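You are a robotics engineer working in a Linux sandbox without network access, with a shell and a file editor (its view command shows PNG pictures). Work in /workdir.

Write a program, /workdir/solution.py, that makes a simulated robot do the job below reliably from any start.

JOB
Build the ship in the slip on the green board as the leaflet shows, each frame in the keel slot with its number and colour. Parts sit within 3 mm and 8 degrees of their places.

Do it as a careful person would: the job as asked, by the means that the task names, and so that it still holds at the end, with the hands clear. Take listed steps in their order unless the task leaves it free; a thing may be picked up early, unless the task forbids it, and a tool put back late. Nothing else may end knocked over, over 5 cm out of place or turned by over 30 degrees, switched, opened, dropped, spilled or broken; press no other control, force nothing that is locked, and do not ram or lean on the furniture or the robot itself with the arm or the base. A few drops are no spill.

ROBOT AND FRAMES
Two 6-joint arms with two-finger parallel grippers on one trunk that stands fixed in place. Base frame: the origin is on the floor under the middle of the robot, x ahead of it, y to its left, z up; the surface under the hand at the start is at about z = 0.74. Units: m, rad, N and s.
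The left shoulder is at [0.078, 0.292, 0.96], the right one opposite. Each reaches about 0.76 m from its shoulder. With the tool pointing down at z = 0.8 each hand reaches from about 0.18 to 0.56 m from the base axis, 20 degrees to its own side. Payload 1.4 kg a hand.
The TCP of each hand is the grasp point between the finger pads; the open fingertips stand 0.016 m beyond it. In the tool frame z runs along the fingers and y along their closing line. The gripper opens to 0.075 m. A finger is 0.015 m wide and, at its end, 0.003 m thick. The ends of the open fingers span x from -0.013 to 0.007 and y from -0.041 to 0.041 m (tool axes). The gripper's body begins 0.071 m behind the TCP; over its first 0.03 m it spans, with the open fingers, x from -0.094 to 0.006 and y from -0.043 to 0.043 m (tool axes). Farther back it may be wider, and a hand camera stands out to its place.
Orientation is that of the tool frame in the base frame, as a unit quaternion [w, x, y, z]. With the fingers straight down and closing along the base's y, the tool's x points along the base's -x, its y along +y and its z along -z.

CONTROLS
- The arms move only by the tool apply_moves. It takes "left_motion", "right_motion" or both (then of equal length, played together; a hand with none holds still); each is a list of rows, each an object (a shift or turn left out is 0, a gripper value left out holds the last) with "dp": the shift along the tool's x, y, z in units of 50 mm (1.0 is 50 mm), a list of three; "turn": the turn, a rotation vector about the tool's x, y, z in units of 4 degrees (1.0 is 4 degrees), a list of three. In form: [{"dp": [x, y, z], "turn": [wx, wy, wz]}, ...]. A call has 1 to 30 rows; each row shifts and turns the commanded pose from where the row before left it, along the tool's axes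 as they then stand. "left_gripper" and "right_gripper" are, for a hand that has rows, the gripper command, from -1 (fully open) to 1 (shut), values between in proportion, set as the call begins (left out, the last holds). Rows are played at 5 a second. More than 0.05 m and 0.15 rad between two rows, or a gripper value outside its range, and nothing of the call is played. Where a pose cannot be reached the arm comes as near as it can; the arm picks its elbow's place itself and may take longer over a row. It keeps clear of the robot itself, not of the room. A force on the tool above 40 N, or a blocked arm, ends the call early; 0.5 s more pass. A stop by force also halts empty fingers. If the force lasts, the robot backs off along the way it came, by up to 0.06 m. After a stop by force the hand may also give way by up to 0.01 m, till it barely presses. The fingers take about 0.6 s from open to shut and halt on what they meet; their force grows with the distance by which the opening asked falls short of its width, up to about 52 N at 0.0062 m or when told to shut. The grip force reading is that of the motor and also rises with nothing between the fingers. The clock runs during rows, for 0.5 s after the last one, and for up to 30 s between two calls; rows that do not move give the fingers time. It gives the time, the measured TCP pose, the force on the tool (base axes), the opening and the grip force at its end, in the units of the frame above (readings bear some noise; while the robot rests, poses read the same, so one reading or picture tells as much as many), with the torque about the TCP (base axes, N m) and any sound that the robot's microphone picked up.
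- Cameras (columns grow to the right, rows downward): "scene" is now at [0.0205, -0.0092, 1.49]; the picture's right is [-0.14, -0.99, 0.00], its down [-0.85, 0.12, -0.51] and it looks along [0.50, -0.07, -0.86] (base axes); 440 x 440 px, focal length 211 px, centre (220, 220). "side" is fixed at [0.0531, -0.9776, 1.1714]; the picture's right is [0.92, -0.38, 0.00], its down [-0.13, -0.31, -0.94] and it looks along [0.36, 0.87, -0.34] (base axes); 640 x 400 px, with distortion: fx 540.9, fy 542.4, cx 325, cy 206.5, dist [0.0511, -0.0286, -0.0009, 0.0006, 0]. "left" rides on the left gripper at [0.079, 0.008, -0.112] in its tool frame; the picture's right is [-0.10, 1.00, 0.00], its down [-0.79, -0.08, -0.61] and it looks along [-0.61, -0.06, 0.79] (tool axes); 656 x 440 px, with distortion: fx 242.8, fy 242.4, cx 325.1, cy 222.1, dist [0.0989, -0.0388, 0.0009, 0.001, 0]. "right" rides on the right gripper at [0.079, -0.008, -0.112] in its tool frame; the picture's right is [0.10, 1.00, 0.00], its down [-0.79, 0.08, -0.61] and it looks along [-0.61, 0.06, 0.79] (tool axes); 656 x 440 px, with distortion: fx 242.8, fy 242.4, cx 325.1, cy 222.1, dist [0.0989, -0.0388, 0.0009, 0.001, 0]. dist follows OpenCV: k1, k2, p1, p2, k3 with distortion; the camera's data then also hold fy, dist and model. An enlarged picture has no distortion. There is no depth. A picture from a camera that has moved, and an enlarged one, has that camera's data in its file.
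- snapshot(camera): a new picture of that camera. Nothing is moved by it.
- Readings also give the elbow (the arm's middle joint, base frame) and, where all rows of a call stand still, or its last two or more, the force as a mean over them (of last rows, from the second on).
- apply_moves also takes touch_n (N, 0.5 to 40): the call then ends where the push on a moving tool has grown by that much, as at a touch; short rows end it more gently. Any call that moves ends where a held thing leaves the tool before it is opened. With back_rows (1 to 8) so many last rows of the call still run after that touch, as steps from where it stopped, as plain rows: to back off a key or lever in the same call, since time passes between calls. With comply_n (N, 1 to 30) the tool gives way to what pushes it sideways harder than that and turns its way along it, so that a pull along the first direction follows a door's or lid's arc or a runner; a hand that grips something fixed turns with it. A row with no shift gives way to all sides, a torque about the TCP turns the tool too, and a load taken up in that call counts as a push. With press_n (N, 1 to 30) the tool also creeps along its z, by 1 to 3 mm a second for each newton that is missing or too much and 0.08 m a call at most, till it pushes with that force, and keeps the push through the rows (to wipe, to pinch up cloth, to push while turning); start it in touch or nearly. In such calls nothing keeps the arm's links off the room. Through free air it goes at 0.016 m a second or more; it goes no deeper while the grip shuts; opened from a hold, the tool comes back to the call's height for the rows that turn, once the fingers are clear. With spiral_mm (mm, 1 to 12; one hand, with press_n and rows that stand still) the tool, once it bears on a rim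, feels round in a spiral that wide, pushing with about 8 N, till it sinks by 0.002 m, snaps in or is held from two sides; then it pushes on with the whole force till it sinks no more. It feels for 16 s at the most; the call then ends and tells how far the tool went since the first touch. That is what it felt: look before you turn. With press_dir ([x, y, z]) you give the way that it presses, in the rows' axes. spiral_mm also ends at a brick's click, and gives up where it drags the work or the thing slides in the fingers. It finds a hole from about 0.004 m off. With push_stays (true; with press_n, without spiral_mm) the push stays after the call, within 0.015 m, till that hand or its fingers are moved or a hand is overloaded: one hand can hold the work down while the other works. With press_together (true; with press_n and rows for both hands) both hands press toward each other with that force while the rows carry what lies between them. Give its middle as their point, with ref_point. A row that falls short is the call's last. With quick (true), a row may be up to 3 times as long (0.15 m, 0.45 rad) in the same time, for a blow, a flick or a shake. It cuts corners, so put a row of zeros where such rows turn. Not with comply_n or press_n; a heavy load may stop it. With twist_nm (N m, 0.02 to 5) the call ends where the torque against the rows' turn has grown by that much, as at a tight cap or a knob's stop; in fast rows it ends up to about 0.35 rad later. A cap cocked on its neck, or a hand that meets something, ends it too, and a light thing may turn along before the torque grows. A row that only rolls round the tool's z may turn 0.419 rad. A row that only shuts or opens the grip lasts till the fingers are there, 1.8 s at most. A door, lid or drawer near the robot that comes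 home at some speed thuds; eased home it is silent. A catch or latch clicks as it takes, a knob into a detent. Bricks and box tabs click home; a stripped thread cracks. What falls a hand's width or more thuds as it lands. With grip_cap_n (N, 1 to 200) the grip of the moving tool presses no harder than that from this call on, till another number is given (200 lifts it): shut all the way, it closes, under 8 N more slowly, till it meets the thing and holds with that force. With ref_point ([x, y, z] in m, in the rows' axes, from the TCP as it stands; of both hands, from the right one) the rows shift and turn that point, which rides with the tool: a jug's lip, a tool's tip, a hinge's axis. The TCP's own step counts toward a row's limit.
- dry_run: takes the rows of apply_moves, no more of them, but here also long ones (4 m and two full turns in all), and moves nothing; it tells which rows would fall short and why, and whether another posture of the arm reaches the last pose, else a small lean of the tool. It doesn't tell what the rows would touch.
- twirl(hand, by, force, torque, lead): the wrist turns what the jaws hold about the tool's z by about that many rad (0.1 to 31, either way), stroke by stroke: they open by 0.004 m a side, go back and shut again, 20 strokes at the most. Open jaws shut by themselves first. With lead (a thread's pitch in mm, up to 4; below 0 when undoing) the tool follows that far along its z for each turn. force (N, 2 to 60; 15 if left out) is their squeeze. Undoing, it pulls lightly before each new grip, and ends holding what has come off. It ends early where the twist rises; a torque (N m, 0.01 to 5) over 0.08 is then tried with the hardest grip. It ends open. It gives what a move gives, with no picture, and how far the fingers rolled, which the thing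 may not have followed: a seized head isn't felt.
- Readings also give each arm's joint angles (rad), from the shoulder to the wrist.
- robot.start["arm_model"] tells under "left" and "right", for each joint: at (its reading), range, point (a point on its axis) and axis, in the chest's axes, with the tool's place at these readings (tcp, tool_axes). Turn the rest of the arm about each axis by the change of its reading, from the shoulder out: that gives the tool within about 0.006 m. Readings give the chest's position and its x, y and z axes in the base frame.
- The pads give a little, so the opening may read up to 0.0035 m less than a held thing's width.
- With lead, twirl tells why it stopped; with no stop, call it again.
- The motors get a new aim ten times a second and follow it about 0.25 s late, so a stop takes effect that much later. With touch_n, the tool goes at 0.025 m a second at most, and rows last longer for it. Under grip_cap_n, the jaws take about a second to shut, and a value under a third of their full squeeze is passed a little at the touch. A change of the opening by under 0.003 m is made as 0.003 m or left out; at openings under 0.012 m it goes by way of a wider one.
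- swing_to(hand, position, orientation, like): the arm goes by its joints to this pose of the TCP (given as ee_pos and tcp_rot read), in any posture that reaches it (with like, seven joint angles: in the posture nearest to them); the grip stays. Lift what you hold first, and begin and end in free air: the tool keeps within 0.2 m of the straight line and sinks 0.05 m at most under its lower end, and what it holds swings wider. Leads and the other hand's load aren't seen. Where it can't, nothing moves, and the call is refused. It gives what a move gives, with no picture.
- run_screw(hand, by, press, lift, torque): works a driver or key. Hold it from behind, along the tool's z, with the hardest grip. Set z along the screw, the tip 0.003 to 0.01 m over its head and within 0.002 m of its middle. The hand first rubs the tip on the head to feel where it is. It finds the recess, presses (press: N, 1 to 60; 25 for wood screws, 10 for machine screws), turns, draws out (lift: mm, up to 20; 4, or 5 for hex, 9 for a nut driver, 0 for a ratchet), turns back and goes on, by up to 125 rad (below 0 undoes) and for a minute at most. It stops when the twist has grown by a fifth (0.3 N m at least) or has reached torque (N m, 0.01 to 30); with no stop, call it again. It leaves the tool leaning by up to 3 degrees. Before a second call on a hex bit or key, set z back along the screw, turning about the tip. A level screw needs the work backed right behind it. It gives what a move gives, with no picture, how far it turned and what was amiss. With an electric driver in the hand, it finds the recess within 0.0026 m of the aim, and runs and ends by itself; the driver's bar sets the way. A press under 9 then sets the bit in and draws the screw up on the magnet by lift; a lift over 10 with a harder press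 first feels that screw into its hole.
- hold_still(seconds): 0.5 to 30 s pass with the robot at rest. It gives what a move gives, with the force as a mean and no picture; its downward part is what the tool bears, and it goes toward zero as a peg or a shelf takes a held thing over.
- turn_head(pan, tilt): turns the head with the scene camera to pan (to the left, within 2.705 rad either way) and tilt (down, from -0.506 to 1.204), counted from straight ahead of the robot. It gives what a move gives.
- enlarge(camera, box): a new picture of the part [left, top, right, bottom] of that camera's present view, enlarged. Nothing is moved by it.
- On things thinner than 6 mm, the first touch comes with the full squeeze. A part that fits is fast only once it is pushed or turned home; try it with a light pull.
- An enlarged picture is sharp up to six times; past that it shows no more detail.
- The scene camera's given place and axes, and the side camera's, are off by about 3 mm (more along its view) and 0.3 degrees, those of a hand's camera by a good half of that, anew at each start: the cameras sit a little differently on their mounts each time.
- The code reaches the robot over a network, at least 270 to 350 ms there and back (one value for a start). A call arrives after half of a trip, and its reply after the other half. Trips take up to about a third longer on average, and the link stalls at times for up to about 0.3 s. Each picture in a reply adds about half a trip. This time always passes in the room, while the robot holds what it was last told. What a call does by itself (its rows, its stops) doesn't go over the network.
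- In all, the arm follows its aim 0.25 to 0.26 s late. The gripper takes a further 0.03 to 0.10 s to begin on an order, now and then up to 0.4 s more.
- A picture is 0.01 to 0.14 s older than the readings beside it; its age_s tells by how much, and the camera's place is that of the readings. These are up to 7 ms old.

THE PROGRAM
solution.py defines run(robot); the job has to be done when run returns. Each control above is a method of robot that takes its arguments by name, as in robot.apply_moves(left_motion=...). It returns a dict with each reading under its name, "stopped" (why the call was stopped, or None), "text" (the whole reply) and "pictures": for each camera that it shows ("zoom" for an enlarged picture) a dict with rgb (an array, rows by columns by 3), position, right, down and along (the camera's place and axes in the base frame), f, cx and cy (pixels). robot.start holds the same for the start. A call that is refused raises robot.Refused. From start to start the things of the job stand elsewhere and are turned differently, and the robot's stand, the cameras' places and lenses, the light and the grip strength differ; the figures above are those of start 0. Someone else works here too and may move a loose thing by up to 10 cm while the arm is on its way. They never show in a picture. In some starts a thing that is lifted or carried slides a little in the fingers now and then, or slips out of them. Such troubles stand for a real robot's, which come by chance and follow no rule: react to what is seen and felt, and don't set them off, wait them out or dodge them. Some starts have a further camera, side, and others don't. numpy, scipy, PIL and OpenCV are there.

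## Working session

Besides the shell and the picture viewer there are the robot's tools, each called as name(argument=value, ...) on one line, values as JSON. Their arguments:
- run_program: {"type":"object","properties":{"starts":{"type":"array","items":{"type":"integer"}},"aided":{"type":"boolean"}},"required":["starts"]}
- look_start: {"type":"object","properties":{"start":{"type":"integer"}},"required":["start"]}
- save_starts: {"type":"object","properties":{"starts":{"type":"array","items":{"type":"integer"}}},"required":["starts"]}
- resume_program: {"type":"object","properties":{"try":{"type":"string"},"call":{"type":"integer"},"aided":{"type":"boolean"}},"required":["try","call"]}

Start 0 reads:
time: 0.0
left_ee_pos: [0.2824, 0.1784, 1.0045]
left_tcp_rot: [-0.002, 0.0, 1.0, -0.001]
left_force: [0.1, 0.0, -0.8]
left_torque: [0.01, 0.0, -0.01]
left_grip_width: 0.075
left_grasp_force: 0.1
left_joint angles: [0.426, 0.084, 0.0, 1.642, 1.419, 1.567, 0.426]
left_elbow: [0.0981, 0.283, 1.2228]
right_ee_pos: [0.3115, -0.1109, 0.9645]
right_tcp_rot: [-0.011, -0.001, 1.0, -0.003]
right_force: [-0.8, 0.2, -0.1]
right_torque: [0.0, 0.01, 0.03]
right_grip_width: 0.075
right_grasp_force: 0.1
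right_joint angles: [0.567, 0.323, 0.0, 1.513, 1.326, 1.566, 0.565]
right_elbow: [0.1479, -0.244, 1.21]
chest position: [0.0001, -0.0, 0.9601]
chest axes: [[1.0, 0.0, 0.0], [0.0, 1.0, 0.0], [0.0, 0.0, 1.0]]
head pan, tilt: [-0.138, 1.04]
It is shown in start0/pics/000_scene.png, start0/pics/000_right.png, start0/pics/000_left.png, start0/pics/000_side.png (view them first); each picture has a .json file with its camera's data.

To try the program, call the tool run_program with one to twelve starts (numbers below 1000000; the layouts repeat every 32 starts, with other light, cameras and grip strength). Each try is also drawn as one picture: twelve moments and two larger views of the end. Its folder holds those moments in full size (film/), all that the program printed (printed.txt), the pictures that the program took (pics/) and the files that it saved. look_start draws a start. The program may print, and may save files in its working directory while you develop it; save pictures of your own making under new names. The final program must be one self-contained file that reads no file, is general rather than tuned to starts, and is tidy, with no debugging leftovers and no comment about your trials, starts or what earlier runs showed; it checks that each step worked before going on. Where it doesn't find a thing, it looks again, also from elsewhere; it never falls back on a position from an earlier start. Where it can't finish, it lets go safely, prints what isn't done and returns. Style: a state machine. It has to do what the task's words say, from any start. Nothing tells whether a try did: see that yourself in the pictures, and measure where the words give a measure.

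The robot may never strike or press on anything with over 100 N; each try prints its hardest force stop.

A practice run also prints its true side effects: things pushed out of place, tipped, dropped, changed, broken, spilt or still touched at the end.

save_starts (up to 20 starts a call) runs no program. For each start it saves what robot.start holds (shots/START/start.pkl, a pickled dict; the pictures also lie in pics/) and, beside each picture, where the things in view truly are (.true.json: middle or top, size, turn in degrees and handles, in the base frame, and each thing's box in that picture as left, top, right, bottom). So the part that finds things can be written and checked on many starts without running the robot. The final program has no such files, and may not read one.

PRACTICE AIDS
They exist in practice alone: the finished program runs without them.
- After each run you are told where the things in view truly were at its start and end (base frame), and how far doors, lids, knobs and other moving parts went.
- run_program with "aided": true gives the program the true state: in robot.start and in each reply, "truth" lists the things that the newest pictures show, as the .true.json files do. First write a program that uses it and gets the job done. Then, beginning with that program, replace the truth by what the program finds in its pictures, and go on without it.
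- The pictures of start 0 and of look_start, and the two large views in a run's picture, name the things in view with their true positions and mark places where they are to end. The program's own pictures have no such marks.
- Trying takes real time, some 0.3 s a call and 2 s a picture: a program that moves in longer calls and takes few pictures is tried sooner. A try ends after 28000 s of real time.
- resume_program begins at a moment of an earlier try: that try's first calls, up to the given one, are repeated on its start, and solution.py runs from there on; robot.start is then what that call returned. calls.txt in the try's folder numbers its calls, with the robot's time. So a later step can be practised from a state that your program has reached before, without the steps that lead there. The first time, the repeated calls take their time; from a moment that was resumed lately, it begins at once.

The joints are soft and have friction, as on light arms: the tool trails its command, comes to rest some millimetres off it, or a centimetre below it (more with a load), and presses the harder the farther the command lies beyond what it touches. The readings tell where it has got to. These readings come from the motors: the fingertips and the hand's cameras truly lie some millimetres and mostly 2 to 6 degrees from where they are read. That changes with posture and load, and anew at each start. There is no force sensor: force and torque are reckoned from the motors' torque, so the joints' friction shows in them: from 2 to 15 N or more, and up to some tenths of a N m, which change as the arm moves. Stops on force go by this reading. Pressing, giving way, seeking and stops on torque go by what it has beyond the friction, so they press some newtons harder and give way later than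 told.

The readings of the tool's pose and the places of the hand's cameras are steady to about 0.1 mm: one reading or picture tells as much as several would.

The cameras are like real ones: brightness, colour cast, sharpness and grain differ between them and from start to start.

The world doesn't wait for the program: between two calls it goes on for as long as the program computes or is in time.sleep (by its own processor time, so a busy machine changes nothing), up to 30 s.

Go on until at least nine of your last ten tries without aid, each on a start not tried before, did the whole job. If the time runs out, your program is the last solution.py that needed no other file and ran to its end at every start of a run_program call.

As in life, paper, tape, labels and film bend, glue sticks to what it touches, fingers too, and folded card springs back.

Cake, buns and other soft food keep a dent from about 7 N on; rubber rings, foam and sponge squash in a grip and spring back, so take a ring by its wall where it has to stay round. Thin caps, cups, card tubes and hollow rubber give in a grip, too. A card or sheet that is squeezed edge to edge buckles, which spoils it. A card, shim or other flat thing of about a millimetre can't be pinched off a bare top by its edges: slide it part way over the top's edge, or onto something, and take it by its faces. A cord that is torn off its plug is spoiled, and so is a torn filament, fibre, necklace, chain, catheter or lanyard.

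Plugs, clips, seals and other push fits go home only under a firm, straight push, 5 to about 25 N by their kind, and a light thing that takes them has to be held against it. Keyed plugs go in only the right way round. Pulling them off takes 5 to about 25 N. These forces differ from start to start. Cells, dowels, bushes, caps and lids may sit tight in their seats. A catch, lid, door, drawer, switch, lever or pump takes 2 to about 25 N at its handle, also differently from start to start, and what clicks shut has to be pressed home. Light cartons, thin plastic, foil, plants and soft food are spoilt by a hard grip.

```bash
cd /workdir; ls -laR . | head -50; cat start0/pics/*.json; nproc; free -g; python3 -V; pip list 2>/dev/null | head -50
```

```text
.:
total 16
drwxr-xr-x  4 agent agent 4096 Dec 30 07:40 .
drwxr-xr-x 22 root  root  4096 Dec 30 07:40 ..
drwxr-xr-x  2 agent agent 4096 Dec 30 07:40 pics
drwxr-xr-x  3 agent agent 4096 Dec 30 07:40 start0

./pics:
total 8
drwxr-xr-x 2 agent agent 4096 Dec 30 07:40 .
drwxr-xr-x 4 agent agent 4096 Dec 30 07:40 ..

./start0:
total 12
drwxr-xr-x 3 agent agent 4096 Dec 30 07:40 .
drwxr-xr-x 4 agent agent 4096 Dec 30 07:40 ..
drwxr-xr-x 2 agent agent 4096 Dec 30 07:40 pics

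./start0/pics:
total 1484
drwxr-xr-x 2 agent agent   4096 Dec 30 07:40 .
drwxr-xr-x 3 agent agent   4096 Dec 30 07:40 ..
-rw-r--r-- 1 agent agent    275 Jan  1  1970 000_left.json
-rw-r--r-- 1 agent agent 405599 Jan  1  1970 000_left.png
-rw-r--r-- 1 agent agent    275 Jan  1  1970 000_right.json
-rw-r--r-- 1 agent agent 419919 Jan  1  1970 000_right.png
-rw-r--r-- 1 agent agent    196 Jan  1  1970 000_scene.json
-rw-r--r-- 1 agent agent 260846 Jan  1  1970 000_scene.png
-rw-r--r-- 1 agent agent    277 Jan  1  1970 000_side.json
-rw-r--r-- 1 agent agent 398410 Jan  1  1970 000_side.png
{"position": [0.2045, 0.1864, 1.1167], "right": [0.0978, 0.9952, -0.0043], "down": [0.7895, -0.075, 0.6091], "along": [0.6058, -0.063, -0.7931], "f": 242.8, "cx": 325.1, "cy": 222.1, "fy": 242.4, "dist": [0.0989, -0.0388, 0.0009, 0.001, 0], "model": "radial", "age_s": 0.099}{"position": [0.2346, -0.1183, 1.0782], "right": [-0.0992, 0.995, -0.0062], "down": [0.8001, 0.0836, 0.5942], "along": [0.5917, 0.054, -0.8043], "f": 242.8, "cx": 325.1, "cy": 222.1, "fy": 242.4, "dist": [0.0989, -0.0388, 0.0009, 0.001, 0], "model": "radial", "age_s": 0.079}{"position": [0.0205, -0.0092, 1.49], "right": [-0.137, -0.9906, 0.0], "down": [-0.8546, 0.1182, -0.5057], "along": [0.501, -0.0693, -0.8627], "f": 211.2, "cx": 220.0, "cy": 220.0, "age_s": 0.093}{"position": [0.0531, -0.9776, 1.1714], "right": [0.9237, -0.3832, 0.0], "down": [-0.129, -0.3108, -0.9417], "along": [0.3608, 0.8698, -0.3365], "f": 540.9, "cx": 325.0, "cy": 206.5, "fy": 542.4, "dist": [0.0511, -0.0286, -0.0009, 0.0006, 0], "model": "radial", "age_s": 0.069}2
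               total        used        free      shared  buff/cache   available
Mem:               3           0           3           0           0           3
Swap:              0           0           0
Python 3.13.15
```

View /workdir/start0/pics/000_scene.png

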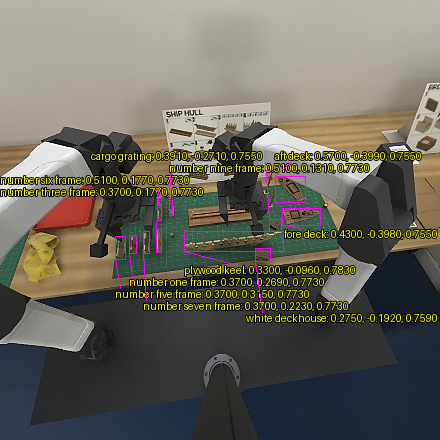

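View /workdir/start0/pics/000_right.png

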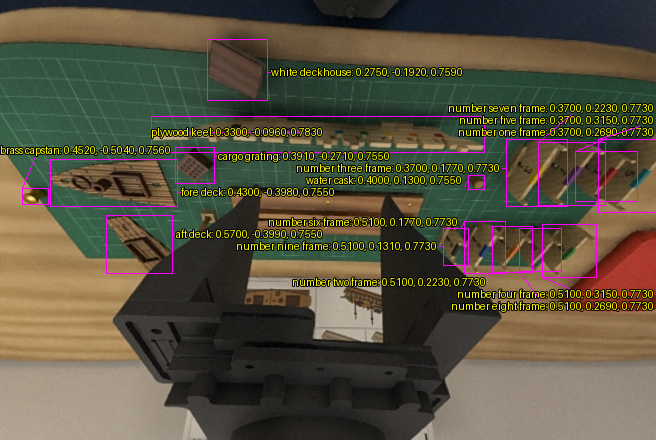

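View /workdir/start0/pics/000_left.png

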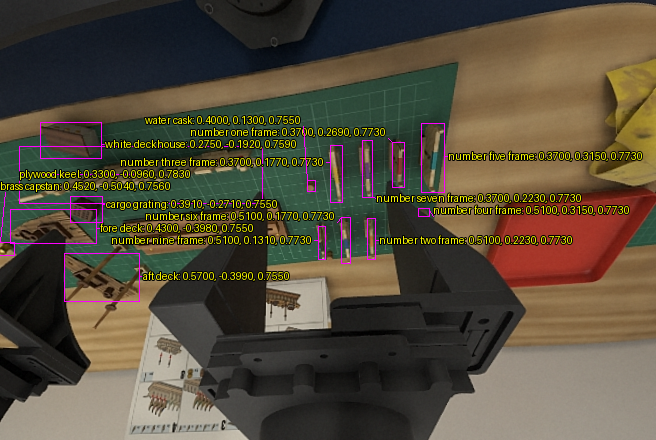

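View /workdir/start0/pics/000_side.png

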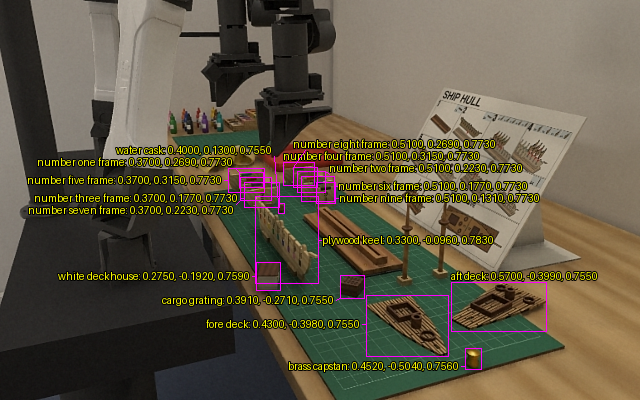

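save_starts(starts=[0,1,2,3,4,5,6,7,8,9,10,11,12,13,14,15])

```text
shots/0: start.pkl, pics/000_scene.true.json, pics/000_right.true.json, pics/000_left.true.json, pics/000_side.true.json
shots/1: start.pkl, pics/000_scene.true.json, pics/000_right.true.json, pics/000_left.true.json, pics/000_side.true.json
shots/2: start.pkl, pics/000_scene.true.json, pics/000_right.true.json, pics/000_left.true.json, pics/000_side.true.json
shots/3: start.pkl, pics/000_scene.true.json, pics/000_right.true.json, pics/000_left.true.json, pics/000_side.true.json
shots/4: start.pkl, pics/000_scene.true.json, pics/000_right.true.json, pics/000_left.true.json, pics/000_side.true.json
shots/5: start.pkl, pics/000_scene.true.json, pics/000_right.true.json, pics/000_left.true.json, pics/000_side.true.json
shots/6: start.pkl, pics/000_scene.true.json, pics/000_right.true.json, pics/000_left.true.json, pics/000_side.true.json
shots/7: start.pkl, pics/000_scene.true.json, pics/000_right.true.json, pics/000_left.true.json, pics/000_side.true.json
shots/8: start.pkl, pics/000_scene.true.json, pics/000_right.true.json, pics/000_left.true.json, pics/000_side.true.json
shots/9: start.pkl, pics/000_scene.true.json, pics/000_right.true.json, pics/000_left.true.json, pics/000_side.true.json
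shots/10: start.pkl, pics/000_scene.true.json, pics/000_right.true.json, pics/000_left.true.json, pics/000_side.true.json
shots/11: start.pkl, pics/000_scene.true.json, pics/000_right.true.json, pics/000_left.true.json, pics/000_side.true.json
shots/12: start.pkl, pics/000_scene.true.json, pics/000_right.true.json, pics/000_left.true.json, pics/000_side.true.json
shots/13: start.pkl, pics/000_scene.true.json, pics/000_right.true.json, pics/000_left.true.json, pics/000_side.true.json
shots/14: start.pkl, pics/000_scene.true.json, pics/000_right.true.json, pics/000_left.true.json, pics/000_side.true.json
shots/15: start.pkl, pics/000_scene.true.json, pics/000_right.true.json, pics/000_left.true.json, pics/000_side.true.json
```

look_start(start=1)

```text
time: 0.0
left_ee_pos: [0.24, 0.4895, 0.9639]
left_tcp_rot: [-0.001, -0.002, 1.0, 0.007]
left_force: [0.5, 0.7, -0.5]
left_torque: [0.02, 0.0, 0.0]
left_grip_width: 0.075
left_grasp_force: 0.1
left_joint angles: [-0.696, 0.077, 0.0, 1.808, 1.248, 1.583, -0.693]
left_elbow: [0.0909, 0.326, 1.223]
right_ee_pos: [0.2827, -0.4377, 0.9626]
right_tcp_rot: [0.0, 0.002, 1.0, -0.006]
right_force: [-0.2, -0.1, 0.1]
right_torque: [0.0, -0.05, -0.01]
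right_grip_width: 0.075
right_grasp_force: 0.1
right_joint angles: [-0.471, 0.103, 0.0, 1.785, 1.248, 1.581, -0.468]
right_elbow: [0.1018, -0.3211, 1.2231]
chest position: [0.0, 0.0, 0.96]
chest axes: [[1.0, 0.0, 0.0], [0.0, 1.0, 0.0], [0.0, 0.0, 1.0]]
head pan, tilt: [-0.12, 0.853]
pictures: runs/002_start1/pics/000_scene.png, runs/002_start1/pics/000_right.png, runs/002_start1/pics/000_left.png, runs/002_start1/pics/000_side.png
```

```bash
cd /workdir; ls shots/0 shots/0/pics; python3 - <<'E'
import pickle, json
d=pickle.load(open('shots/0/start.pkl','rb'))
for k,v in d.items():
    if k=='pictures':
        for c,p in v.items(): print(c,{kk:(vv.shape if kk=='rgb' else vv) for kk,vv in p.items()})
    else: print(k, repr(v))
for c in ['scene','side','left','right']:
    t=json.load(open(f'shots/0/pics/000_{c}.true.json'))
    print(c)
    if isinstance(t,list):
        for x in t: print('  ',x)
    else: print(json.dumps(t))
E
python3 -c "import cv2, scipy, numpy, PIL; print(cv2.__version__, scipy.__version__, numpy.__version__, PIL.__version__)"; python3 -c "import matplotlib" ; python3 -c "import torch"; python3 -c "import sklearn"; which gcc g++ cc
```

```text
shots/0:
pics
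start.pkl

shots/0/pics:
000_left.json
000_left.png
000_left.true.json
000_right.json
000_right.png
000_right.true.json
000_scene.json
000_scene.png
000_scene.true.json
000_side.json
000_side.png
000_side.true.json
stopped None
text 'time: 0.0\nleft_ee_pos: [0.2824, 0.1784, 1.0045]\nleft_tcp_rot: [-0.002, 0.0, 1.0, -0.001]\nleft_force: [0.1, 0.0, -0.8]\nleft_torque: [0.01, 0.0, -0.01]\nleft_grip_width: 0.075\nleft_grasp_force: 0.1\nleft_joint angles: [0.426, 0.084, 0.0, 1.642, 1.419, 1.567, 0.426]\nleft_elbow: [0.0981, 0.283, 1.2228]\nright_ee_pos: [0.3115, -0.1109, 0.9645]\nright_tcp_rot: [-0.011, -0.001, 1.0, -0.003]\nright_force: [-0.8, 0.2, -0.1]\nright_torque: [0.0, 0.01, 0.03]\nright_grip_width: 0.075\nright_grasp_force: 0.1\nright_joint angles: [0.567, 0.323, 0.0, 1.513, 1.326, 1.566, 0.565]\nright_elbow: [0.1479, -0.244, 1.21]\nchest position: [0.0001, -0.0, 0.9601]\nchest axes: [[1.0, 0.0, 0.0], [0.0, 1.0, 0.0], [0.0, 0.0, 1.0]]\nhead pan, tilt: [-0.138, 1.04]'
time 0.0
left_ee_pos [0.2824, 0.1784, 1.0045]
left_tcp_rot [-0.002, 0.0, 1.0, -0.001]
left_force [0.1, 0.0, -0.8]
left_torque [0.01, 0.0, -0.01]
left_grip_width 0.075
left_grasp_force 0.1
left_joint angles [0.426, 0.084, 0.0, 1.642, 1.419, 1.567, 0.426]
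left_elbow [0.0981, 0.283, 1.2228]
right_ee_pos [0.3115, -0.1109, 0.9645]
right_tcp_rot [-0.011, -0.001, 1.0, -0.003]
right_force [-0.8, 0.2, -0.1]
right_torque [0.0, 0.01, 0.03]
right_grip_width 0.075
right_grasp_force 0.1
right_joint angles [0.567, 0.323, 0.0, 1.513, 1.326, 1.566, 0.565]
right_elbow [0.1479, -0.244, 1.21]
chest position [0.0001, -0.0, 0.9601]
chest axes [[1.0, 0.0, 0.0], [0.0, 1.0, 0.0], [0.0, 0.0, 1.0]]
head pan, tilt [-0.138, 1.04]
scene {'position': array([ 0.0205, -0.0092,  1.49  ]), 'right': array([-0.137 , -0.9906,  0.    ]), 'down': array([-0.8546,  0.1182, -0.5057]), 'along': array([ 0.501 , -0.0693, -0.8627]), 'f': 211.2, 'cx': 220.0, 'cy': 220.0, 'age_s': 0.093, 'rgb': (440, 440, 3)}
right {'position': array([ 0.2346, -0.1183,  1.0782]), 'right': array([-0.0992,  0.995 , -0.0062]), 'down': array([0.8001, 0.0836, 0.5942]), 'along': array([ 0.5917,  0.054 , -0.8043]), 'f': 242.8, 'cx': 325.1, 'cy': 222.1, 'fy': 242.4, 'dist': array([ 0.0989, -0.0388,  0.0009,  0.001 ,  0.    ]), 'model': 'radial', 'age_s': 0.079, 'rgb': (440, 656, 3)}
left {'position': array([0.2045, 0.1864, 1.1167]), 'right': array([ 0.0978,  0.9952, -0.0043]), 'down': array([ 0.7895, -0.075 ,  0.6091]), 'along': array([ 0.6058, -0.063 , -0.7931]), 'f': 242.8, 'cx': 325.1, 'cy': 222.1, 'fy': 242.4, 'dist': array([ 0.0989, -0.0388,  0.0009,  0.001 ,  0.    ]), 'model': 'radial', 'age_s': 0.099, 'rgb': (440, 656, 3)}
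side {'position': array([ 0.0531, -0.9776,  1.1714]), 'right': array([ 0.9237, -0.3832,  0.    ]), 'down': array([-0.129 , -0.3108, -0.9417]), 'along': array([ 0.3608,  0.8698, -0.3365]), 'f': 540.9, 'cx': 325.0, 'cy': 206.5, 'fy': 542.4, 'dist': array([ 0.0511, -0.0286, -0.0009,  0.0006,  0.    ]), 'model': 'radial', 'age_s': 0.069, 'rgb': (400, 640, 3)}
arm_model {'left': {'at': [0.42621, 0.08343, 0.0, 1.64201, 1.41808, 1.56748, 0.42656], 'range': [[-2.58309, 3.01942], [-1.53589, 2.05949], [0.0, 0.0], [0.03491, 3.05433], [-1.53589, 1.53589], [0.03491, 3.10669], [-2.05949, 2.05949]], 'point': [[0.06, 0.3, -0.0409], [0.0782, 0.2917, 0.0], [0.0782, 0.2917, 0.0], [0.0982, 0.2826, 0.2631], [0.327, 0.1787, 0.2847], [0.3629, 0.1625, 0.2106], [0.3268, 0.1787, 0.1754]], 'axis': [[0.0, 0.0, -1.0], [0.4134, 0.9106, 0.0], [0.0, 0.0, 0.0], [0.4134, 0.9106, 0.0], [0.4134, 0.9106, 0.0], [0.9106, -0.4134, -0.0018], [0.0031, 0.0023, 1.0]], 'slides': [False, False, False, False, False, False, False], 'tcp': [0.2824, 0.1784, 0.0445], 'tool_axes': [[-1.0, -0.0004, 0.0031], [-0.0004, 1.0, -0.0023], [-0.0031, -0.0023, -1.0]]}, 'right': {'at': [0.56741, 0.32289, 0.0, 1.51355, 1.3261, 1.56556, 0.56514], 'range': [[-2.58309, 3.01942], [-1.53589, 2.05949], [0.0, 0.0], [0.03491, 3.05433], [-1.53589, 1.53589], [0.03491, 3.10669], [-2.05949, 2.05949]], 'point': [[0.06, -0.3, -0.0409], [0.0769, -0.2892, 0.0], [0.0769, -0.2892, 0.0], [0.1475, -0.2442, 0.2504], [0.3601, -0.1087, 0.2439], [0.3922, -0.0883, 0.1691], [0.3581, -0.1098, 0.1346]], 'axis': [[0.0, 0.0, 1.0], [-0.5375, 0.8433, 0.0], [0.0, 0.0, 0.0], [-0.5375, 0.8433, 0.0], [-0.5375, 0.8433, 0.0], [-0.8431, -0.5374, 0.0209], [-0.0204, -0.0069, -0.9998]], 'slides': [False, False, False, False, False, False, False], 'tcp': [0.3115, -0.1108, 0.0046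], 'tool_axes': [[-0.9998, -0.0022, 0.0204], [-0.0024, 1.0, -0.0068], [-0.0204, -0.0069, -0.9998]]}}
scene
{"time_s": 0.0, "things": [{"name": "plywood keel", "centre": [0.33, -0.096, 0.783], "size": [0.352, 0.005, 0.076], "yaw": -90.0, "tilt": 0, "foot_top_z": [0.745, 0.821], "box": [184, 231, 283, 251]}, {"name": "number one frame", "centre": [0.37, 0.269, 0.773], "size": [0.005, 0.058, 0.056], "yaw": -90.0, "tilt": 0, "foot_top_z": [0.745, 0.801], "box": [129, 235, 136, 253]}, {"name": "number two frame", "centre": [0.51, 0.223, 0.773], "size": [0.005, 0.071, 0.056], "yaw": -90.0, "tilt": 0, "foot_top_z": [0.745, 0.801]}, {"name": "number three frame", "centre": [0.37, 0.177, 0.773], "size": [0.005, 0.08, 0.056], "yaw": -90.0, "tilt": 0, "foot_top_z": [0.745, 0.801], "box": [156, 229, 161, 252]}, {"name": "number four frame", "centre": [0.51, 0.315, 0.773], "size": [0.005, 0.086, 0.056], "yaw": -90.0, "tilt": 0, "foot_top_z": [0.745, 0.801]}, {"name": "number five frame", "centre": [0.37, 0.315, 0.773], "size": [0.005, 0.09, 0.056], "yaw": -90.0, "tilt": 0, "foot_top_z": [0.745, 0.801], "box": [115, 236, 125, 259]}, {"name": "number six frame", "centre": [0.51, 0.177, 0.773], "size": [0.005, 0.083, 0.056], "yaw": -90.0, "tilt": 0, "foot_top_z": [0.745, 0.801], "box": [157, 198, 161, 220]}, {"name": "number seven frame", "centre": [0.37, 0.223, 0.773], "size": [0.005, 0.075, 0.056], "yaw": -90.0, "tilt": 0, "foot_top_z": [0.745, 0.801], "box": [143, 231, 149, 253]}, {"name": "number eight frame", "centre": [0.51, 0.269, 0.773], "size": [0.005, 0.064, 0.056], "yaw": -90.0, "tilt": 0, "foot_top_z": [0.745, 0.801]}, {"name": "number nine frame", "centre": [0.51, 0.131, 0.773], "size": [0.005, 0.046, 0.056], "yaw": -90.0, "tilt": 0, "foot_top_z": [0.745, 0.801], "box": [169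, 200, 172, 215]}, {"name": "aft deck", "centre": [0.57, -0.399, 0.755], "size": [0.156, 0.078, 0.02], "yaw": 16.0, "tilt": 0, "foot_top_z": [0.745, 0.765], "box": [275, 176, 305, 202]}, {"name": "fore deck", "centre": [0.43, -0.398, 0.755], "size": [0.15, 0.078, 0.02], "yaw": -90.0, "tilt": 0, "foot_top_z": [0.745, 0.765], "box": [282, 208, 320, 225]}, {"name": "white deckhouse", "centre": [0.275, -0.192, 0.759], "size": [0.05, 0.034, 0.029], "yaw": -112.0, "tilt": 0, "foot_top_z": [0.745, 0.774], "box": [255, 248, 270, 261]}, {"name": "cargo grating", "centre": [0.391, -0.271, 0.755], "size": [0.03, 0.03, 0.021], "yaw": 133.0, "tilt": 0, "foot_top_z": [0.745, 0.766], "box": [269, 219, 281, 231]}, {"name": "brass capstan", "centre": [0.452, -0.504, 0.756], "size": [0.017, 0.017, 0.022], "yaw": -150.0, "tilt": 0, "foot_top_z": [0.745, 0.767]}, {"name": "water cask", "centre": [0.4, 0.13, 0.755], "size": [0.015, 0.015, 0.02], "yaw": 150.0, "tilt": 0, "foot_top_z": [0.745, 0.765]}]}
side
{"time_s": 0.0, "things": [{"name": "plywood keel", "centre": [0.33, -0.096, 0.783], "size": [0.352, 0.005, 0.076], "yaw": -90.0, "tilt": 0, "foot_top_z": [0.745, 0.821], "box": [255, 196, 318, 283]}, {"name": "number one frame", "centre": [0.37, 0.269, 0.773], "size": [0.005, 0.058, 0.056], "yaw": -90.0, "tilt": 0, "foot_top_z": [0.745, 0.801], "box": [239, 172, 263, 187]}, {"name": "number two frame", "centre": [0.51, 0.223, 0.773], "size": [0.005, 0.071, 0.056], "yaw": -90.0, "tilt": 0, "foot_top_z": [0.745, 0.801], "box": [297, 171, 325, 192]}, {"name": "number three frame", "centre": [0.37, 0.177, 0.773], "size": [0.005, 0.08, 0.056], "yaw": -90.0, "tilt": 0, "foot_top_z": [0.745, 0.801], "box": [244, 182, 279, 207]}, {"name": "number four frame", "centre": [0.51, 0.315, 0.773], "size":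 [0.005, 0.086, 0.056], "yaw": -90.0, "tilt": 0, "foot_top_z": [0.745, 0.801], "box": [283, 162, 314, 185]}, {"name": "number five frame", "centre": [0.37, 0.315, 0.773], "size": [0.005, 0.09, 0.056], "yaw": -90.0, "tilt": 0, "foot_top_z": [0.745, 0.801], "box": [228, 168, 264, 192]}, {"name": "number six frame", "centre": [0.51, 0.177, 0.773], "size": [0.005, 0.083, 0.056], "yaw": -90.0, "tilt": 0, "foot_top_z": [0.745, 0.801], "box": [301, 176, 334, 201]}, {"name": "number seven frame", "centre": [0.37, 0.223, 0.773], "size": [0.005, 0.075, 0.056], "yaw": -90.0, "tilt": 0, "foot_top_z": [0.745, 0.801], "box": [240, 177, 271, 200]}, {"name": "number eight frame", "centre": [0.51, 0.269, 0.773], "size": [0.005, 0.064, 0.056], "yaw": -90.0, "tilt": 0, "foot_top_z": [0.745, 0.801], "box": [293, 167, 317, 187]}, {"name": "number nine frame", "centre": [0.51, 0.131, 0.773], "size": [0.005, 0.046, 0.056], "yaw": -90.0, "tilt": 0, "foot_top_z": [0.745, 0.801], "box": [316, 182, 335, 203]}, {"name": "aft deck", "centre": [0.57, -0.399, 0.755], "size": [0.156, 0.078, 0.02], "yaw": 16.0, "tilt": 0, "foot_top_z": [0.745, 0.765], "box": [451, 282, 546, 331]}, {"name": "fore deck", "centre": [0.43, -0.398, 0.755], "size": [0.15, 0.078, 0.02], "yaw": -90.0, "tilt": 0, "foot_top_z": [0.745, 0.765], "box": [366, 295, 448, 356]}, {"name": "white deckhouse", "centre": [0.275, -0.192, 0.759], "size": [0.05, 0.034, 0.029], "yaw": -112.0, "tilt": 0, "foot_top_z": [0.745, 0.774], "box": [256, 262, 280, 290]}, {"name": "cargo grating", "centre": [0.391, -0.271, 0.755], "size": [0.03, 0.03, 0.021], "yaw": 133.0, "tilt": 0, "foot_top_z": [0.745, 0.766], "box": [340, 275, 364, 298]}, {"name": "brass capstan", "centre": [0.452, -0.504, 0.756], "size": [0.017, 0.017, 0.022], "yaw": -150.0, "tilt":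 0, "foot_top_z": [0.745, 0.767], "box": [465, 348, 481, 369]}, {"name": "water cask", "centre": [0.4, 0.13, 0.755], "size": [0.015, 0.015, 0.02], "yaw": 150.0, "tilt": 0, "foot_top_z": [0.745, 0.765], "box": [278, 203, 284, 213]}]}
left
{"time_s": 0.0, "things": [{"name": "plywood keel", "centre": [0.33, -0.096, 0.783], "size": [0.352, 0.005, 0.076], "yaw": -90.0, "tilt": 0, "foot_top_z": [0.745, 0.821], "box": [19, 146, 262, 203]}, {"name": "number one frame", "centre": [0.37, 0.269, 0.773], "size": [0.005, 0.058, 0.056], "yaw": -90.0, "tilt": 0, "foot_top_z": [0.745, 0.801], "box": [392, 142, 404, 187]}, {"name": "number two frame", "centre": [0.51, 0.223, 0.773], "size": [0.005, 0.071, 0.056], "yaw": -90.0, "tilt": 0, "foot_top_z": [0.745, 0.801], "box": [367, 218, 375, 259]}, {"name": "number three frame", "centre": [0.37, 0.177, 0.773], "size": [0.005, 0.08, 0.056], "yaw": -90.0, "tilt": 0, "foot_top_z": [0.745, 0.801], "box": [330, 145, 342, 202]}, {"name": "number four frame", "centre": [0.51, 0.315, 0.773], "size": [0.005, 0.086, 0.056], "yaw": -90.0, "tilt": 0, "foot_top_z": [0.745, 0.801], "box": [418, 208, 429, 216]}, {"name": "number five frame", "centre": [0.37, 0.315, 0.773], "size": [0.005, 0.09, 0.056], "yaw": -90.0, "tilt": 0, "foot_top_z": [0.745, 0.801], "box": [421, 123, 444, 192]}, {"name": "number six frame", "centre": [0.51, 0.177, 0.773], "size": [0.005, 0.083, 0.056], "yaw": -90.0, "tilt": 0, "foot_top_z": [0.745, 0.801], "box": [341, 217, 350, 263]}, {"name": "number seven frame", "centre": [0.37, 0.223, 0.773], "size": [0.005, 0.075, 0.056], "yaw": -90.0, "tilt": 0, "foot_top_z": [0.745, 0.801], "box": [362, 140, 372, 197]}, {"name": "number eight frame", "centre": [0.51, 0.269, 0.773], "size": [0.005, 0.064, 0.056], "yaw": -90.0, "tilt": 0, "foot_top_z":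 [0.745, 0.801]}, {"name": "number nine frame", "centre": [0.51, 0.131, 0.773], "size": [0.005, 0.046, 0.056], "yaw": -90.0, "tilt": 0, "foot_top_z": [0.745, 0.801], "box": [318, 226, 325, 259]}, {"name": "aft deck", "centre": [0.57, -0.399, 0.755], "size": [0.156, 0.078, 0.02], "yaw": 16.0, "tilt": 0, "foot_top_z": [0.745, 0.765], "box": [64, 253, 139, 301]}, {"name": "fore deck", "centre": [0.43, -0.398, 0.755], "size": [0.15, 0.078, 0.02], "yaw": -90.0, "tilt": 0, "foot_top_z": [0.745, 0.765], "box": [10, 209, 96, 243]}, {"name": "white deckhouse", "centre": [0.275, -0.192, 0.759], "size": [0.05, 0.034, 0.029], "yaw": -112.0, "tilt": 0, "foot_top_z": [0.745, 0.774], "box": [40, 122, 101, 158]}, {"name": "cargo grating", "centre": [0.391, -0.271, 0.755], "size": [0.03, 0.03, 0.021], "yaw": 133.0, "tilt": 0, "foot_top_z": [0.745, 0.766], "box": [70, 196, 102, 222]}, {"name": "brass capstan", "centre": [0.452, -0.504, 0.756], "size": [0.017, 0.017, 0.022], "yaw": -150.0, "tilt": 0, "foot_top_z": [0.745, 0.767], "box": [-4, 242, 14, 255]}, {"name": "water cask", "centre": [0.4, 0.13, 0.755], "size": [0.015, 0.015, 0.02], "yaw": 150.0, "tilt": 0, "foot_top_z": [0.745, 0.765], "box": [307, 180, 315, 191]}]}
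right
{"time_s": 0.0, "things": [{"name": "plywood keel", "centre": [0.33, -0.096, 0.783], "size": [0.352, 0.005, 0.076], "yaw": -90.0, "tilt": 0, "foot_top_z": [0.745, 0.821], "box": [151, 116, 484, 152]}, {"name": "number one frame", "centre": [0.37, 0.269, 0.773], "size": [0.005, 0.058, 0.056], "yaw": -90.0, "tilt": 0, "foot_top_z": [0.745, 0.801], "box": [575, 151, 637, 201]}, {"name": "number two frame", "centre": [0.51, 0.223, 0.773], "size": [0.005, 0.071, 0.056], "yaw": -90.0, "tilt": 0, "foot_top_z": [0.745, 0.801], "box": [492, 226, 532, 272]}, {"name": "number three frame", "centre": [0.37, 0.177, 0.773], "size": [0.005, 0.08, 0.056], "yaw": -90.0, "tilt": 0, "foot_top_z": [0.745, 0.801], "box": [506, 139, 567, 206]}, {"name": "number four frame", "centre": [0.51, 0.315, 0.773], "size": [0.005, 0.086, 0.056], "yaw": -90.0, "tilt": 0, "foot_top_z": [0.745, 0.801], "box": [542, 224, 596, 277]}, {"name": "number five frame", "centre": [0.37, 0.315, 0.773], "size": [0.005, 0.09, 0.056], "yaw": -90.0, "tilt": 0, "foot_top_z": [0.745, 0.801], "box": [598, 139, 680, 212]}, {"name": "number six frame", "centre": [0.51, 0.177, 0.773], "size": [0.005, 0.083, 0.056], "yaw": -90.0, "tilt": 0, "foot_top_z": [0.745, 0.801], "box": [464, 221, 505, 273]}, {"name": "number seven frame", "centre": [0.37, 0.223, 0.773], "size": [0.005, 0.075, 0.056], "yaw": -90.0, "tilt": 0, "foot_top_z": [0.745, 0.801], "box": [538, 142, 605, 205]}, {"name": "number eight frame", "centre": [0.51, 0.269, 0.773], "size": [0.005, 0.064, 0.056], "yaw": -90.0, "tilt": 0, "foot_top_z": [0.745, 0.801], "box": [519, 228, 561, 271]}, {"name": "number nine frame", "centre": [0.51, 0.131, 0.773], "size": [0.005, 0.046, 0.056], "yaw": -90.0, "tilt": 0, "foot_top_z": [0.745, 0.801], "box": [443, 228, 468, 265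]}, {"name": "aft deck", "centre": [0.57, -0.399, 0.755], "size": [0.156, 0.078, 0.02], "yaw": 16.0, "tilt": 0, "foot_top_z": [0.745, 0.765], "box": [106, 215, 172, 273]}, {"name": "fore deck", "centre": [0.43, -0.398, 0.755], "size": [0.15, 0.078, 0.02], "yaw": -90.0, "tilt": 0, "foot_top_z": [0.745, 0.765], "box": [50, 159, 177, 206]}, {"name": "white deckhouse", "centre": [0.275, -0.192, 0.759], "size": [0.05, 0.034, 0.029], "yaw": -112.0, "tilt": 0, "foot_top_z": [0.745, 0.774], "box": [207, 39, 267, 100]}, {"name": "cargo grating", "centre": [0.391, -0.271, 0.755], "size": [0.03, 0.03, 0.021], "yaw": 133.0, "tilt": 0, "foot_top_z": [0.745, 0.766], "box": [175, 147, 214, 183]}, {"name": "brass capstan", "centre": [0.452, -0.504, 0.756], "size": [0.017, 0.017, 0.022], "yaw": -150.0, "tilt": 0, "foot_top_z": [0.745, 0.767], "box": [22, 188, 48, 204]}, {"name": "water cask", "centre": [0.4, 0.13, 0.755], "size": [0.015, 0.015, 0.02], "yaw": 150.0, "tilt": 0, "foot_top_z": [0.745, 0.765], "box": [468, 175, 484, 189]}]}
4.12.0 1.16.1 2.3.5 12.3.0Traceback (most recent call last):
  File "<string>", line 1, in <module>
    import matplotlib
ModuleNotFoundError: No module named 'matplotlib'
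Traceback (most recent call last):
  File "<string>", line 1, in <module>
    import torch
ModuleNotFoundError: No module named 'torch'
Traceback (most recent call last):
  File "<string>", line 1, in <module>
    import sklearn
ModuleNotFoundError: No module named 'sklearn'
which: no gcc in (/usr/local/sbin:/usr/local/bin:/usr/sbin:/usr/bin:/sbin:/bin)
which: no g++ in (/usr/local/sbin:/usr/local/bin:/usr/sbin:/usr/bin:/sbin:/bin)
which: no cc in (/usr/local/sbin:/usr/local/bin:/usr/sbin:/usr/bin:/sbin:/bin)
```

View /workdir/runs/002_start1/pics/000_scene.png

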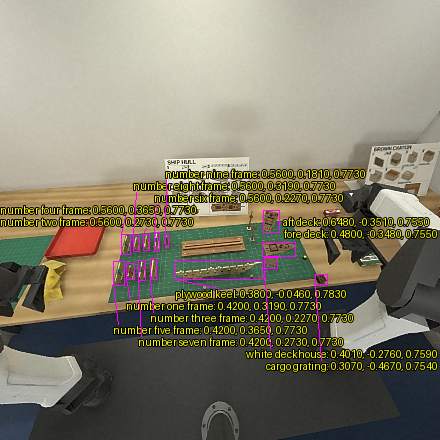

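View /workdir/runs/002_start1/pics/000_side.png

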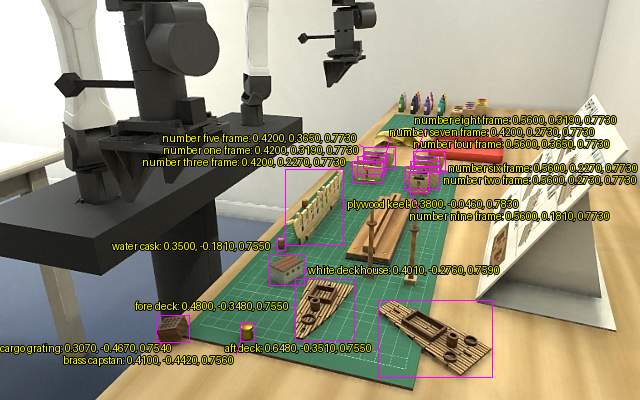

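```bash
cd /workdir; cat > solution.py <<'E'
import numpy as np
def run(robot):
    for cam, box in [('scene',[155,145,260,230]),('scene',[165,225,275,290]),('scene',[105,225,185,295]),('scene',[240,200,330,290]),
        ('side',[470,100,640,320]),('side',[270,150,450,300]),('side',[260,230,500,390]),('side',[340,135,460,215])]:
        r = robot.enlarge(camera=cam, box=box)
        print(r['text']); print({k:(v.shape if k=='rgb' else v) for k,v in r['pictures']['zoom'].items()})
E
```

```text
(no output)
```

run_program(starts=[1])

```text
start 1: the program ran to its end; ended at 4 s after 8 calls; force stops 0; side effects: none; picture: runs/003_start1/film.png
truly, at the start (base frame, m): plywood keel middle [0.38, -0.046, 0.783], turned -90.0 degrees; number one frame middle [0.42, 0.319, 0.773], turned -90.0 degrees; number two frame middle [0.56, 0.273, 0.773], turned -90.0 degrees; number three frame middle [0.42, 0.227, 0.773], turned -90.0 degrees; number four frame middle [0.56, 0.365, 0.773], turned -90.0 degrees; number five frame middle [0.42, 0.365, 0.773], turned -90.0 degrees; number six frame middle [0.56, 0.227, 0.773], turned -90.0 degrees; number seven frame middle [0.42, 0.273, 0.773], turned -90.0 degrees; number eight frame middle [0.56, 0.319, 0.773], turned -90.0 degrees; number nine frame middle [0.56, 0.181, 0.773], turned -90.0 degrees; aft deck middle [0.648, -0.351, 0.755], turned -29.0 degrees; fore deck middle [0.48, -0.348, 0.755], turned -90.0 degrees; white deckhouse middle [0.401, -0.276, 0.759], turned -112.0 degrees; cargo grating middle [0.307, -0.467, 0.754], turned 12.0 degrees; brass capstan middle [0.41, -0.442, 0.756], turned 111.0 degrees; water cask middle [0.35, -0.181, 0.755], turned -113.0 degrees
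truly, at the end (base frame, m): plywood keel middle [0.38, -0.046, 0.783], turned -90.0 degrees; number one frame middle [0.42, 0.319, 0.773], turned -90.0 degrees; number two frame middle [0.56, 0.273, 0.773], turned -90.0 degrees; number three frame middle [0.42, 0.227, 0.773], turned -90.0 degrees; number four frame middle [0.56, 0.365, 0.773], turned -90.0 degrees; number five frame middle [0.42, 0.365, 0.773], turned -90.0 degrees; number six frame middle [0.56, 0.227, 0.773], turned -90.0 degrees; number seven frame middle [0.42, 0.273, 0.773], turned -90.0 degrees; number eight frame middle [0.56, 0.319, 0.773], turned -90.0 degrees; number nine frame middle [0.56, 0.181, 0.773], turned -90.0 degrees; aft deck middle [0.648, -0.351, 0.755], turned -29.0 degrees; fore deck middle [0.48, -0.348, 0.755], turned -90.0 degrees; white deckhouse middle [0.401, -0.276, 0.759], turned -112.0 degrees; cargo grating middle [0.307, -0.467, 0.754], turned 12.0 degrees; brass capstan middle [0.41, -0.442, 0.756], turned 111.0 degrees; water cask middle [0.35, -0.181, 0.755], turned -113.0 degrees
4.19 times; it has an f, cx and cy of its own
{'position': array([ 0.0314, -0.0094,  1.5037]), 'right': array([-0.1208, -0.9927,  0.    ]), 'down': array([-0.748 ,  0.091 , -0.6575]), 'along': array([ 0.6527, -0.0794, -0.7535]), 'f': 780.2, 'cx': 272.4, 'cy': 356.2, 'age_s': 0.121, 'rgb': (440, 440, 3)}
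4.00 times; it has an f, cx and cy of its own
{'position': array([ 0.0314, -0.0094,  1.5037]), 'right': array([-0.1208, -0.9927,  0.    ]), 'down': array([-0.748 ,  0.091 , -0.6575]), 'along': array([ 0.6527, -0.0794, -0.7535]), 'f': 744.8, 'cx': 220.0, 'cy': 70.0, 'age_s': 0.133, 'rgb': (440, 440, 3)}
5.50 times; it has an f, cx and cy of its own
{'position': array([ 0.0314, -0.0094,  1.5037]), 'right': array([-0.1208, -0.9927,  0.    ]), 'down': array([-0.748 ,  0.091 , -0.6575]), 'along': array([ 0.6527, -0.0794, -0.7535]), 'f': 1024.1, 'cx': 632.5, 'cy': 0.0, 'age_s': 0.132, 'rgb': (440, 440, 3)}
4.89 times; it has an f, cx and cy of its own
{'position': array([ 0.0314, -0.0094,  1.5037]), 'right': array([-0.1208, -0.9927,  0.    ]), 'down': array([-0.748 ,  0.091 , -0.6575]), 'along': array([ 0.6527, -0.0794, -0.7535]), 'f': 910.3, 'cx': -97.8, 'cy': 97.8, 'age_s': 0.12, 'rgb': (440, 440, 3)}
1.82 times; it has an f, cx and cy of its own
{'position': array([ 0.6849, -0.9288,  1.1761]), 'right': array([0.9509, 0.3094, 0.    ]), 'down': array([ 0.1199, -0.3687, -0.9218]), 'along': array([-0.2852,  0.8766, -0.3877]), 'f': 865.4, 'cx': 38.5, 'cy': 191.7, 'age_s': 0.116, 'rgb': (397, 640, 3)}
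2.66 times; it has an f, cx and cy of its own
{'position': array([ 0.6849, -0.9288,  1.1761]), 'right': array([0.9509, 0.3094, 0.    ]), 'down': array([ 0.1199, -0.3687, -0.9218]), 'along': array([-0.2852,  0.8766, -0.3877]), 'f': 1261.7, 'cx': 227.6, 'cy': 149.4, 'age_s': 0.105, 'rgb': (397, 640, 3)}
2.50 times; it has an f, cx and cy of its own
{'position': array([ 0.6849, -0.9288,  1.1761]), 'right': array([0.9509, 0.3094, 0.    ]), 'down': array([ 0.1199, -0.3687, -0.9218]), 'along': array([-0.2852,  0.8766, -0.3877]), 'f': 1189.4, 'cx': 183.7, 'cy': -58.6, 'age_s': 0.126, 'rgb': (397, 640, 3)}
4.98 times; it has an f, cx and cy of its own
{'position': array([ 0.6849, -0.9288,  1.1761]), 'right': array([0.9509, 0.3094, 0.    ]), 'down': array([ 0.1199, -0.3687, -0.9218]), 'along': array([-0.2852,  0.8766, -0.3877]), 'f': 2366.5, 'cx': -52.0, 'cy': 354.4, 'age_s': 0.135, 'rgb': (397, 640, 3)}
```

```bash
cd /workdir; ls -R runs/003_start1; cat runs/003_start1/calls.txt
```

```text
runs/003_start1:
calls.txt
film
film.png
pics
printed.txt
solution.py

runs/003_start1/film:
00_0s.png
01_0s.png
02_0s.png
03_0s.png
04_0s.png
05_0s.png
06_4s.png
07_4s.png
08_4s.png
09_4s.png
10_4s.png
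11_4s.png

runs/003_start1/pics:
000_left.json
000_left.png
000_right.json
000_right.png
000_scene.json
000_scene.png
000_side.json
000_side.png
001_zoom.json
001_zoom.png
002_zoom.json
002_zoom.png
003_zoom.json
003_zoom.png
004_zoom.json
004_zoom.png
005_zoom.json
005_zoom.png
006_zoom.json
006_zoom.png
007_zoom.json
007_zoom.png
008_zoom.json
008_zoom.png
1 0.2 s enlarge
2 0.7 s enlarge
3 1.2 s enlarge
4 1.8 s enlarge
5 2.5 s enlarge
6 3.0 s enlarge
7 3.5 s enlarge
8 4.0 s enlarge
```

```bash
cd /workdir; mkdir -p v; cat > mont.py <<'E'
import sys, cv2, numpy as np
def mont(files, out, cols=2, scale=1.0, label=True):
    ims=[cv2.imread(f) if isinstance(f,str) else f for f in files]
    ims=[cv2.resize(i,None,fx=scale,fy=scale,interpolation=cv2.INTER_CUBIC if scale>1 else cv2.INTER_AREA) for i in ims]
    h=max(i.shape[0] for i in ims); w=max(i.shape[1] for i in ims)
    rows=(len(ims)+cols-1)//cols
    M=np.zeros((rows*h,cols*w,3),np.uint8)
    for k,i in enumerate(ims):
        r,c=divmod(k,cols); M[r*h:r*h+i.shape[0],c*w:c*w+i.shape[1]]=i
        if label and isinstance(files[k],str):
            cv2.putText(M,files[k].split('/')[-1],(c*w+3,r*h+12),0,0.4,(0,255,255),1)
    cv2.imwrite(out,M)
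if __name__=='__main__':
    mont(sys.argv[4:],sys.argv[1],int(sys.argv[2]),float(sys.argv[3]))
E
python3 mont.py v/a.png 2 1.8 runs/003_start1/pics/00[1-4]_zoom.png; python3 mont.py v/b.png 2 1.4 runs/003_start1/pics/00[5-8]_zoom.png
```

```text
(no output)
```

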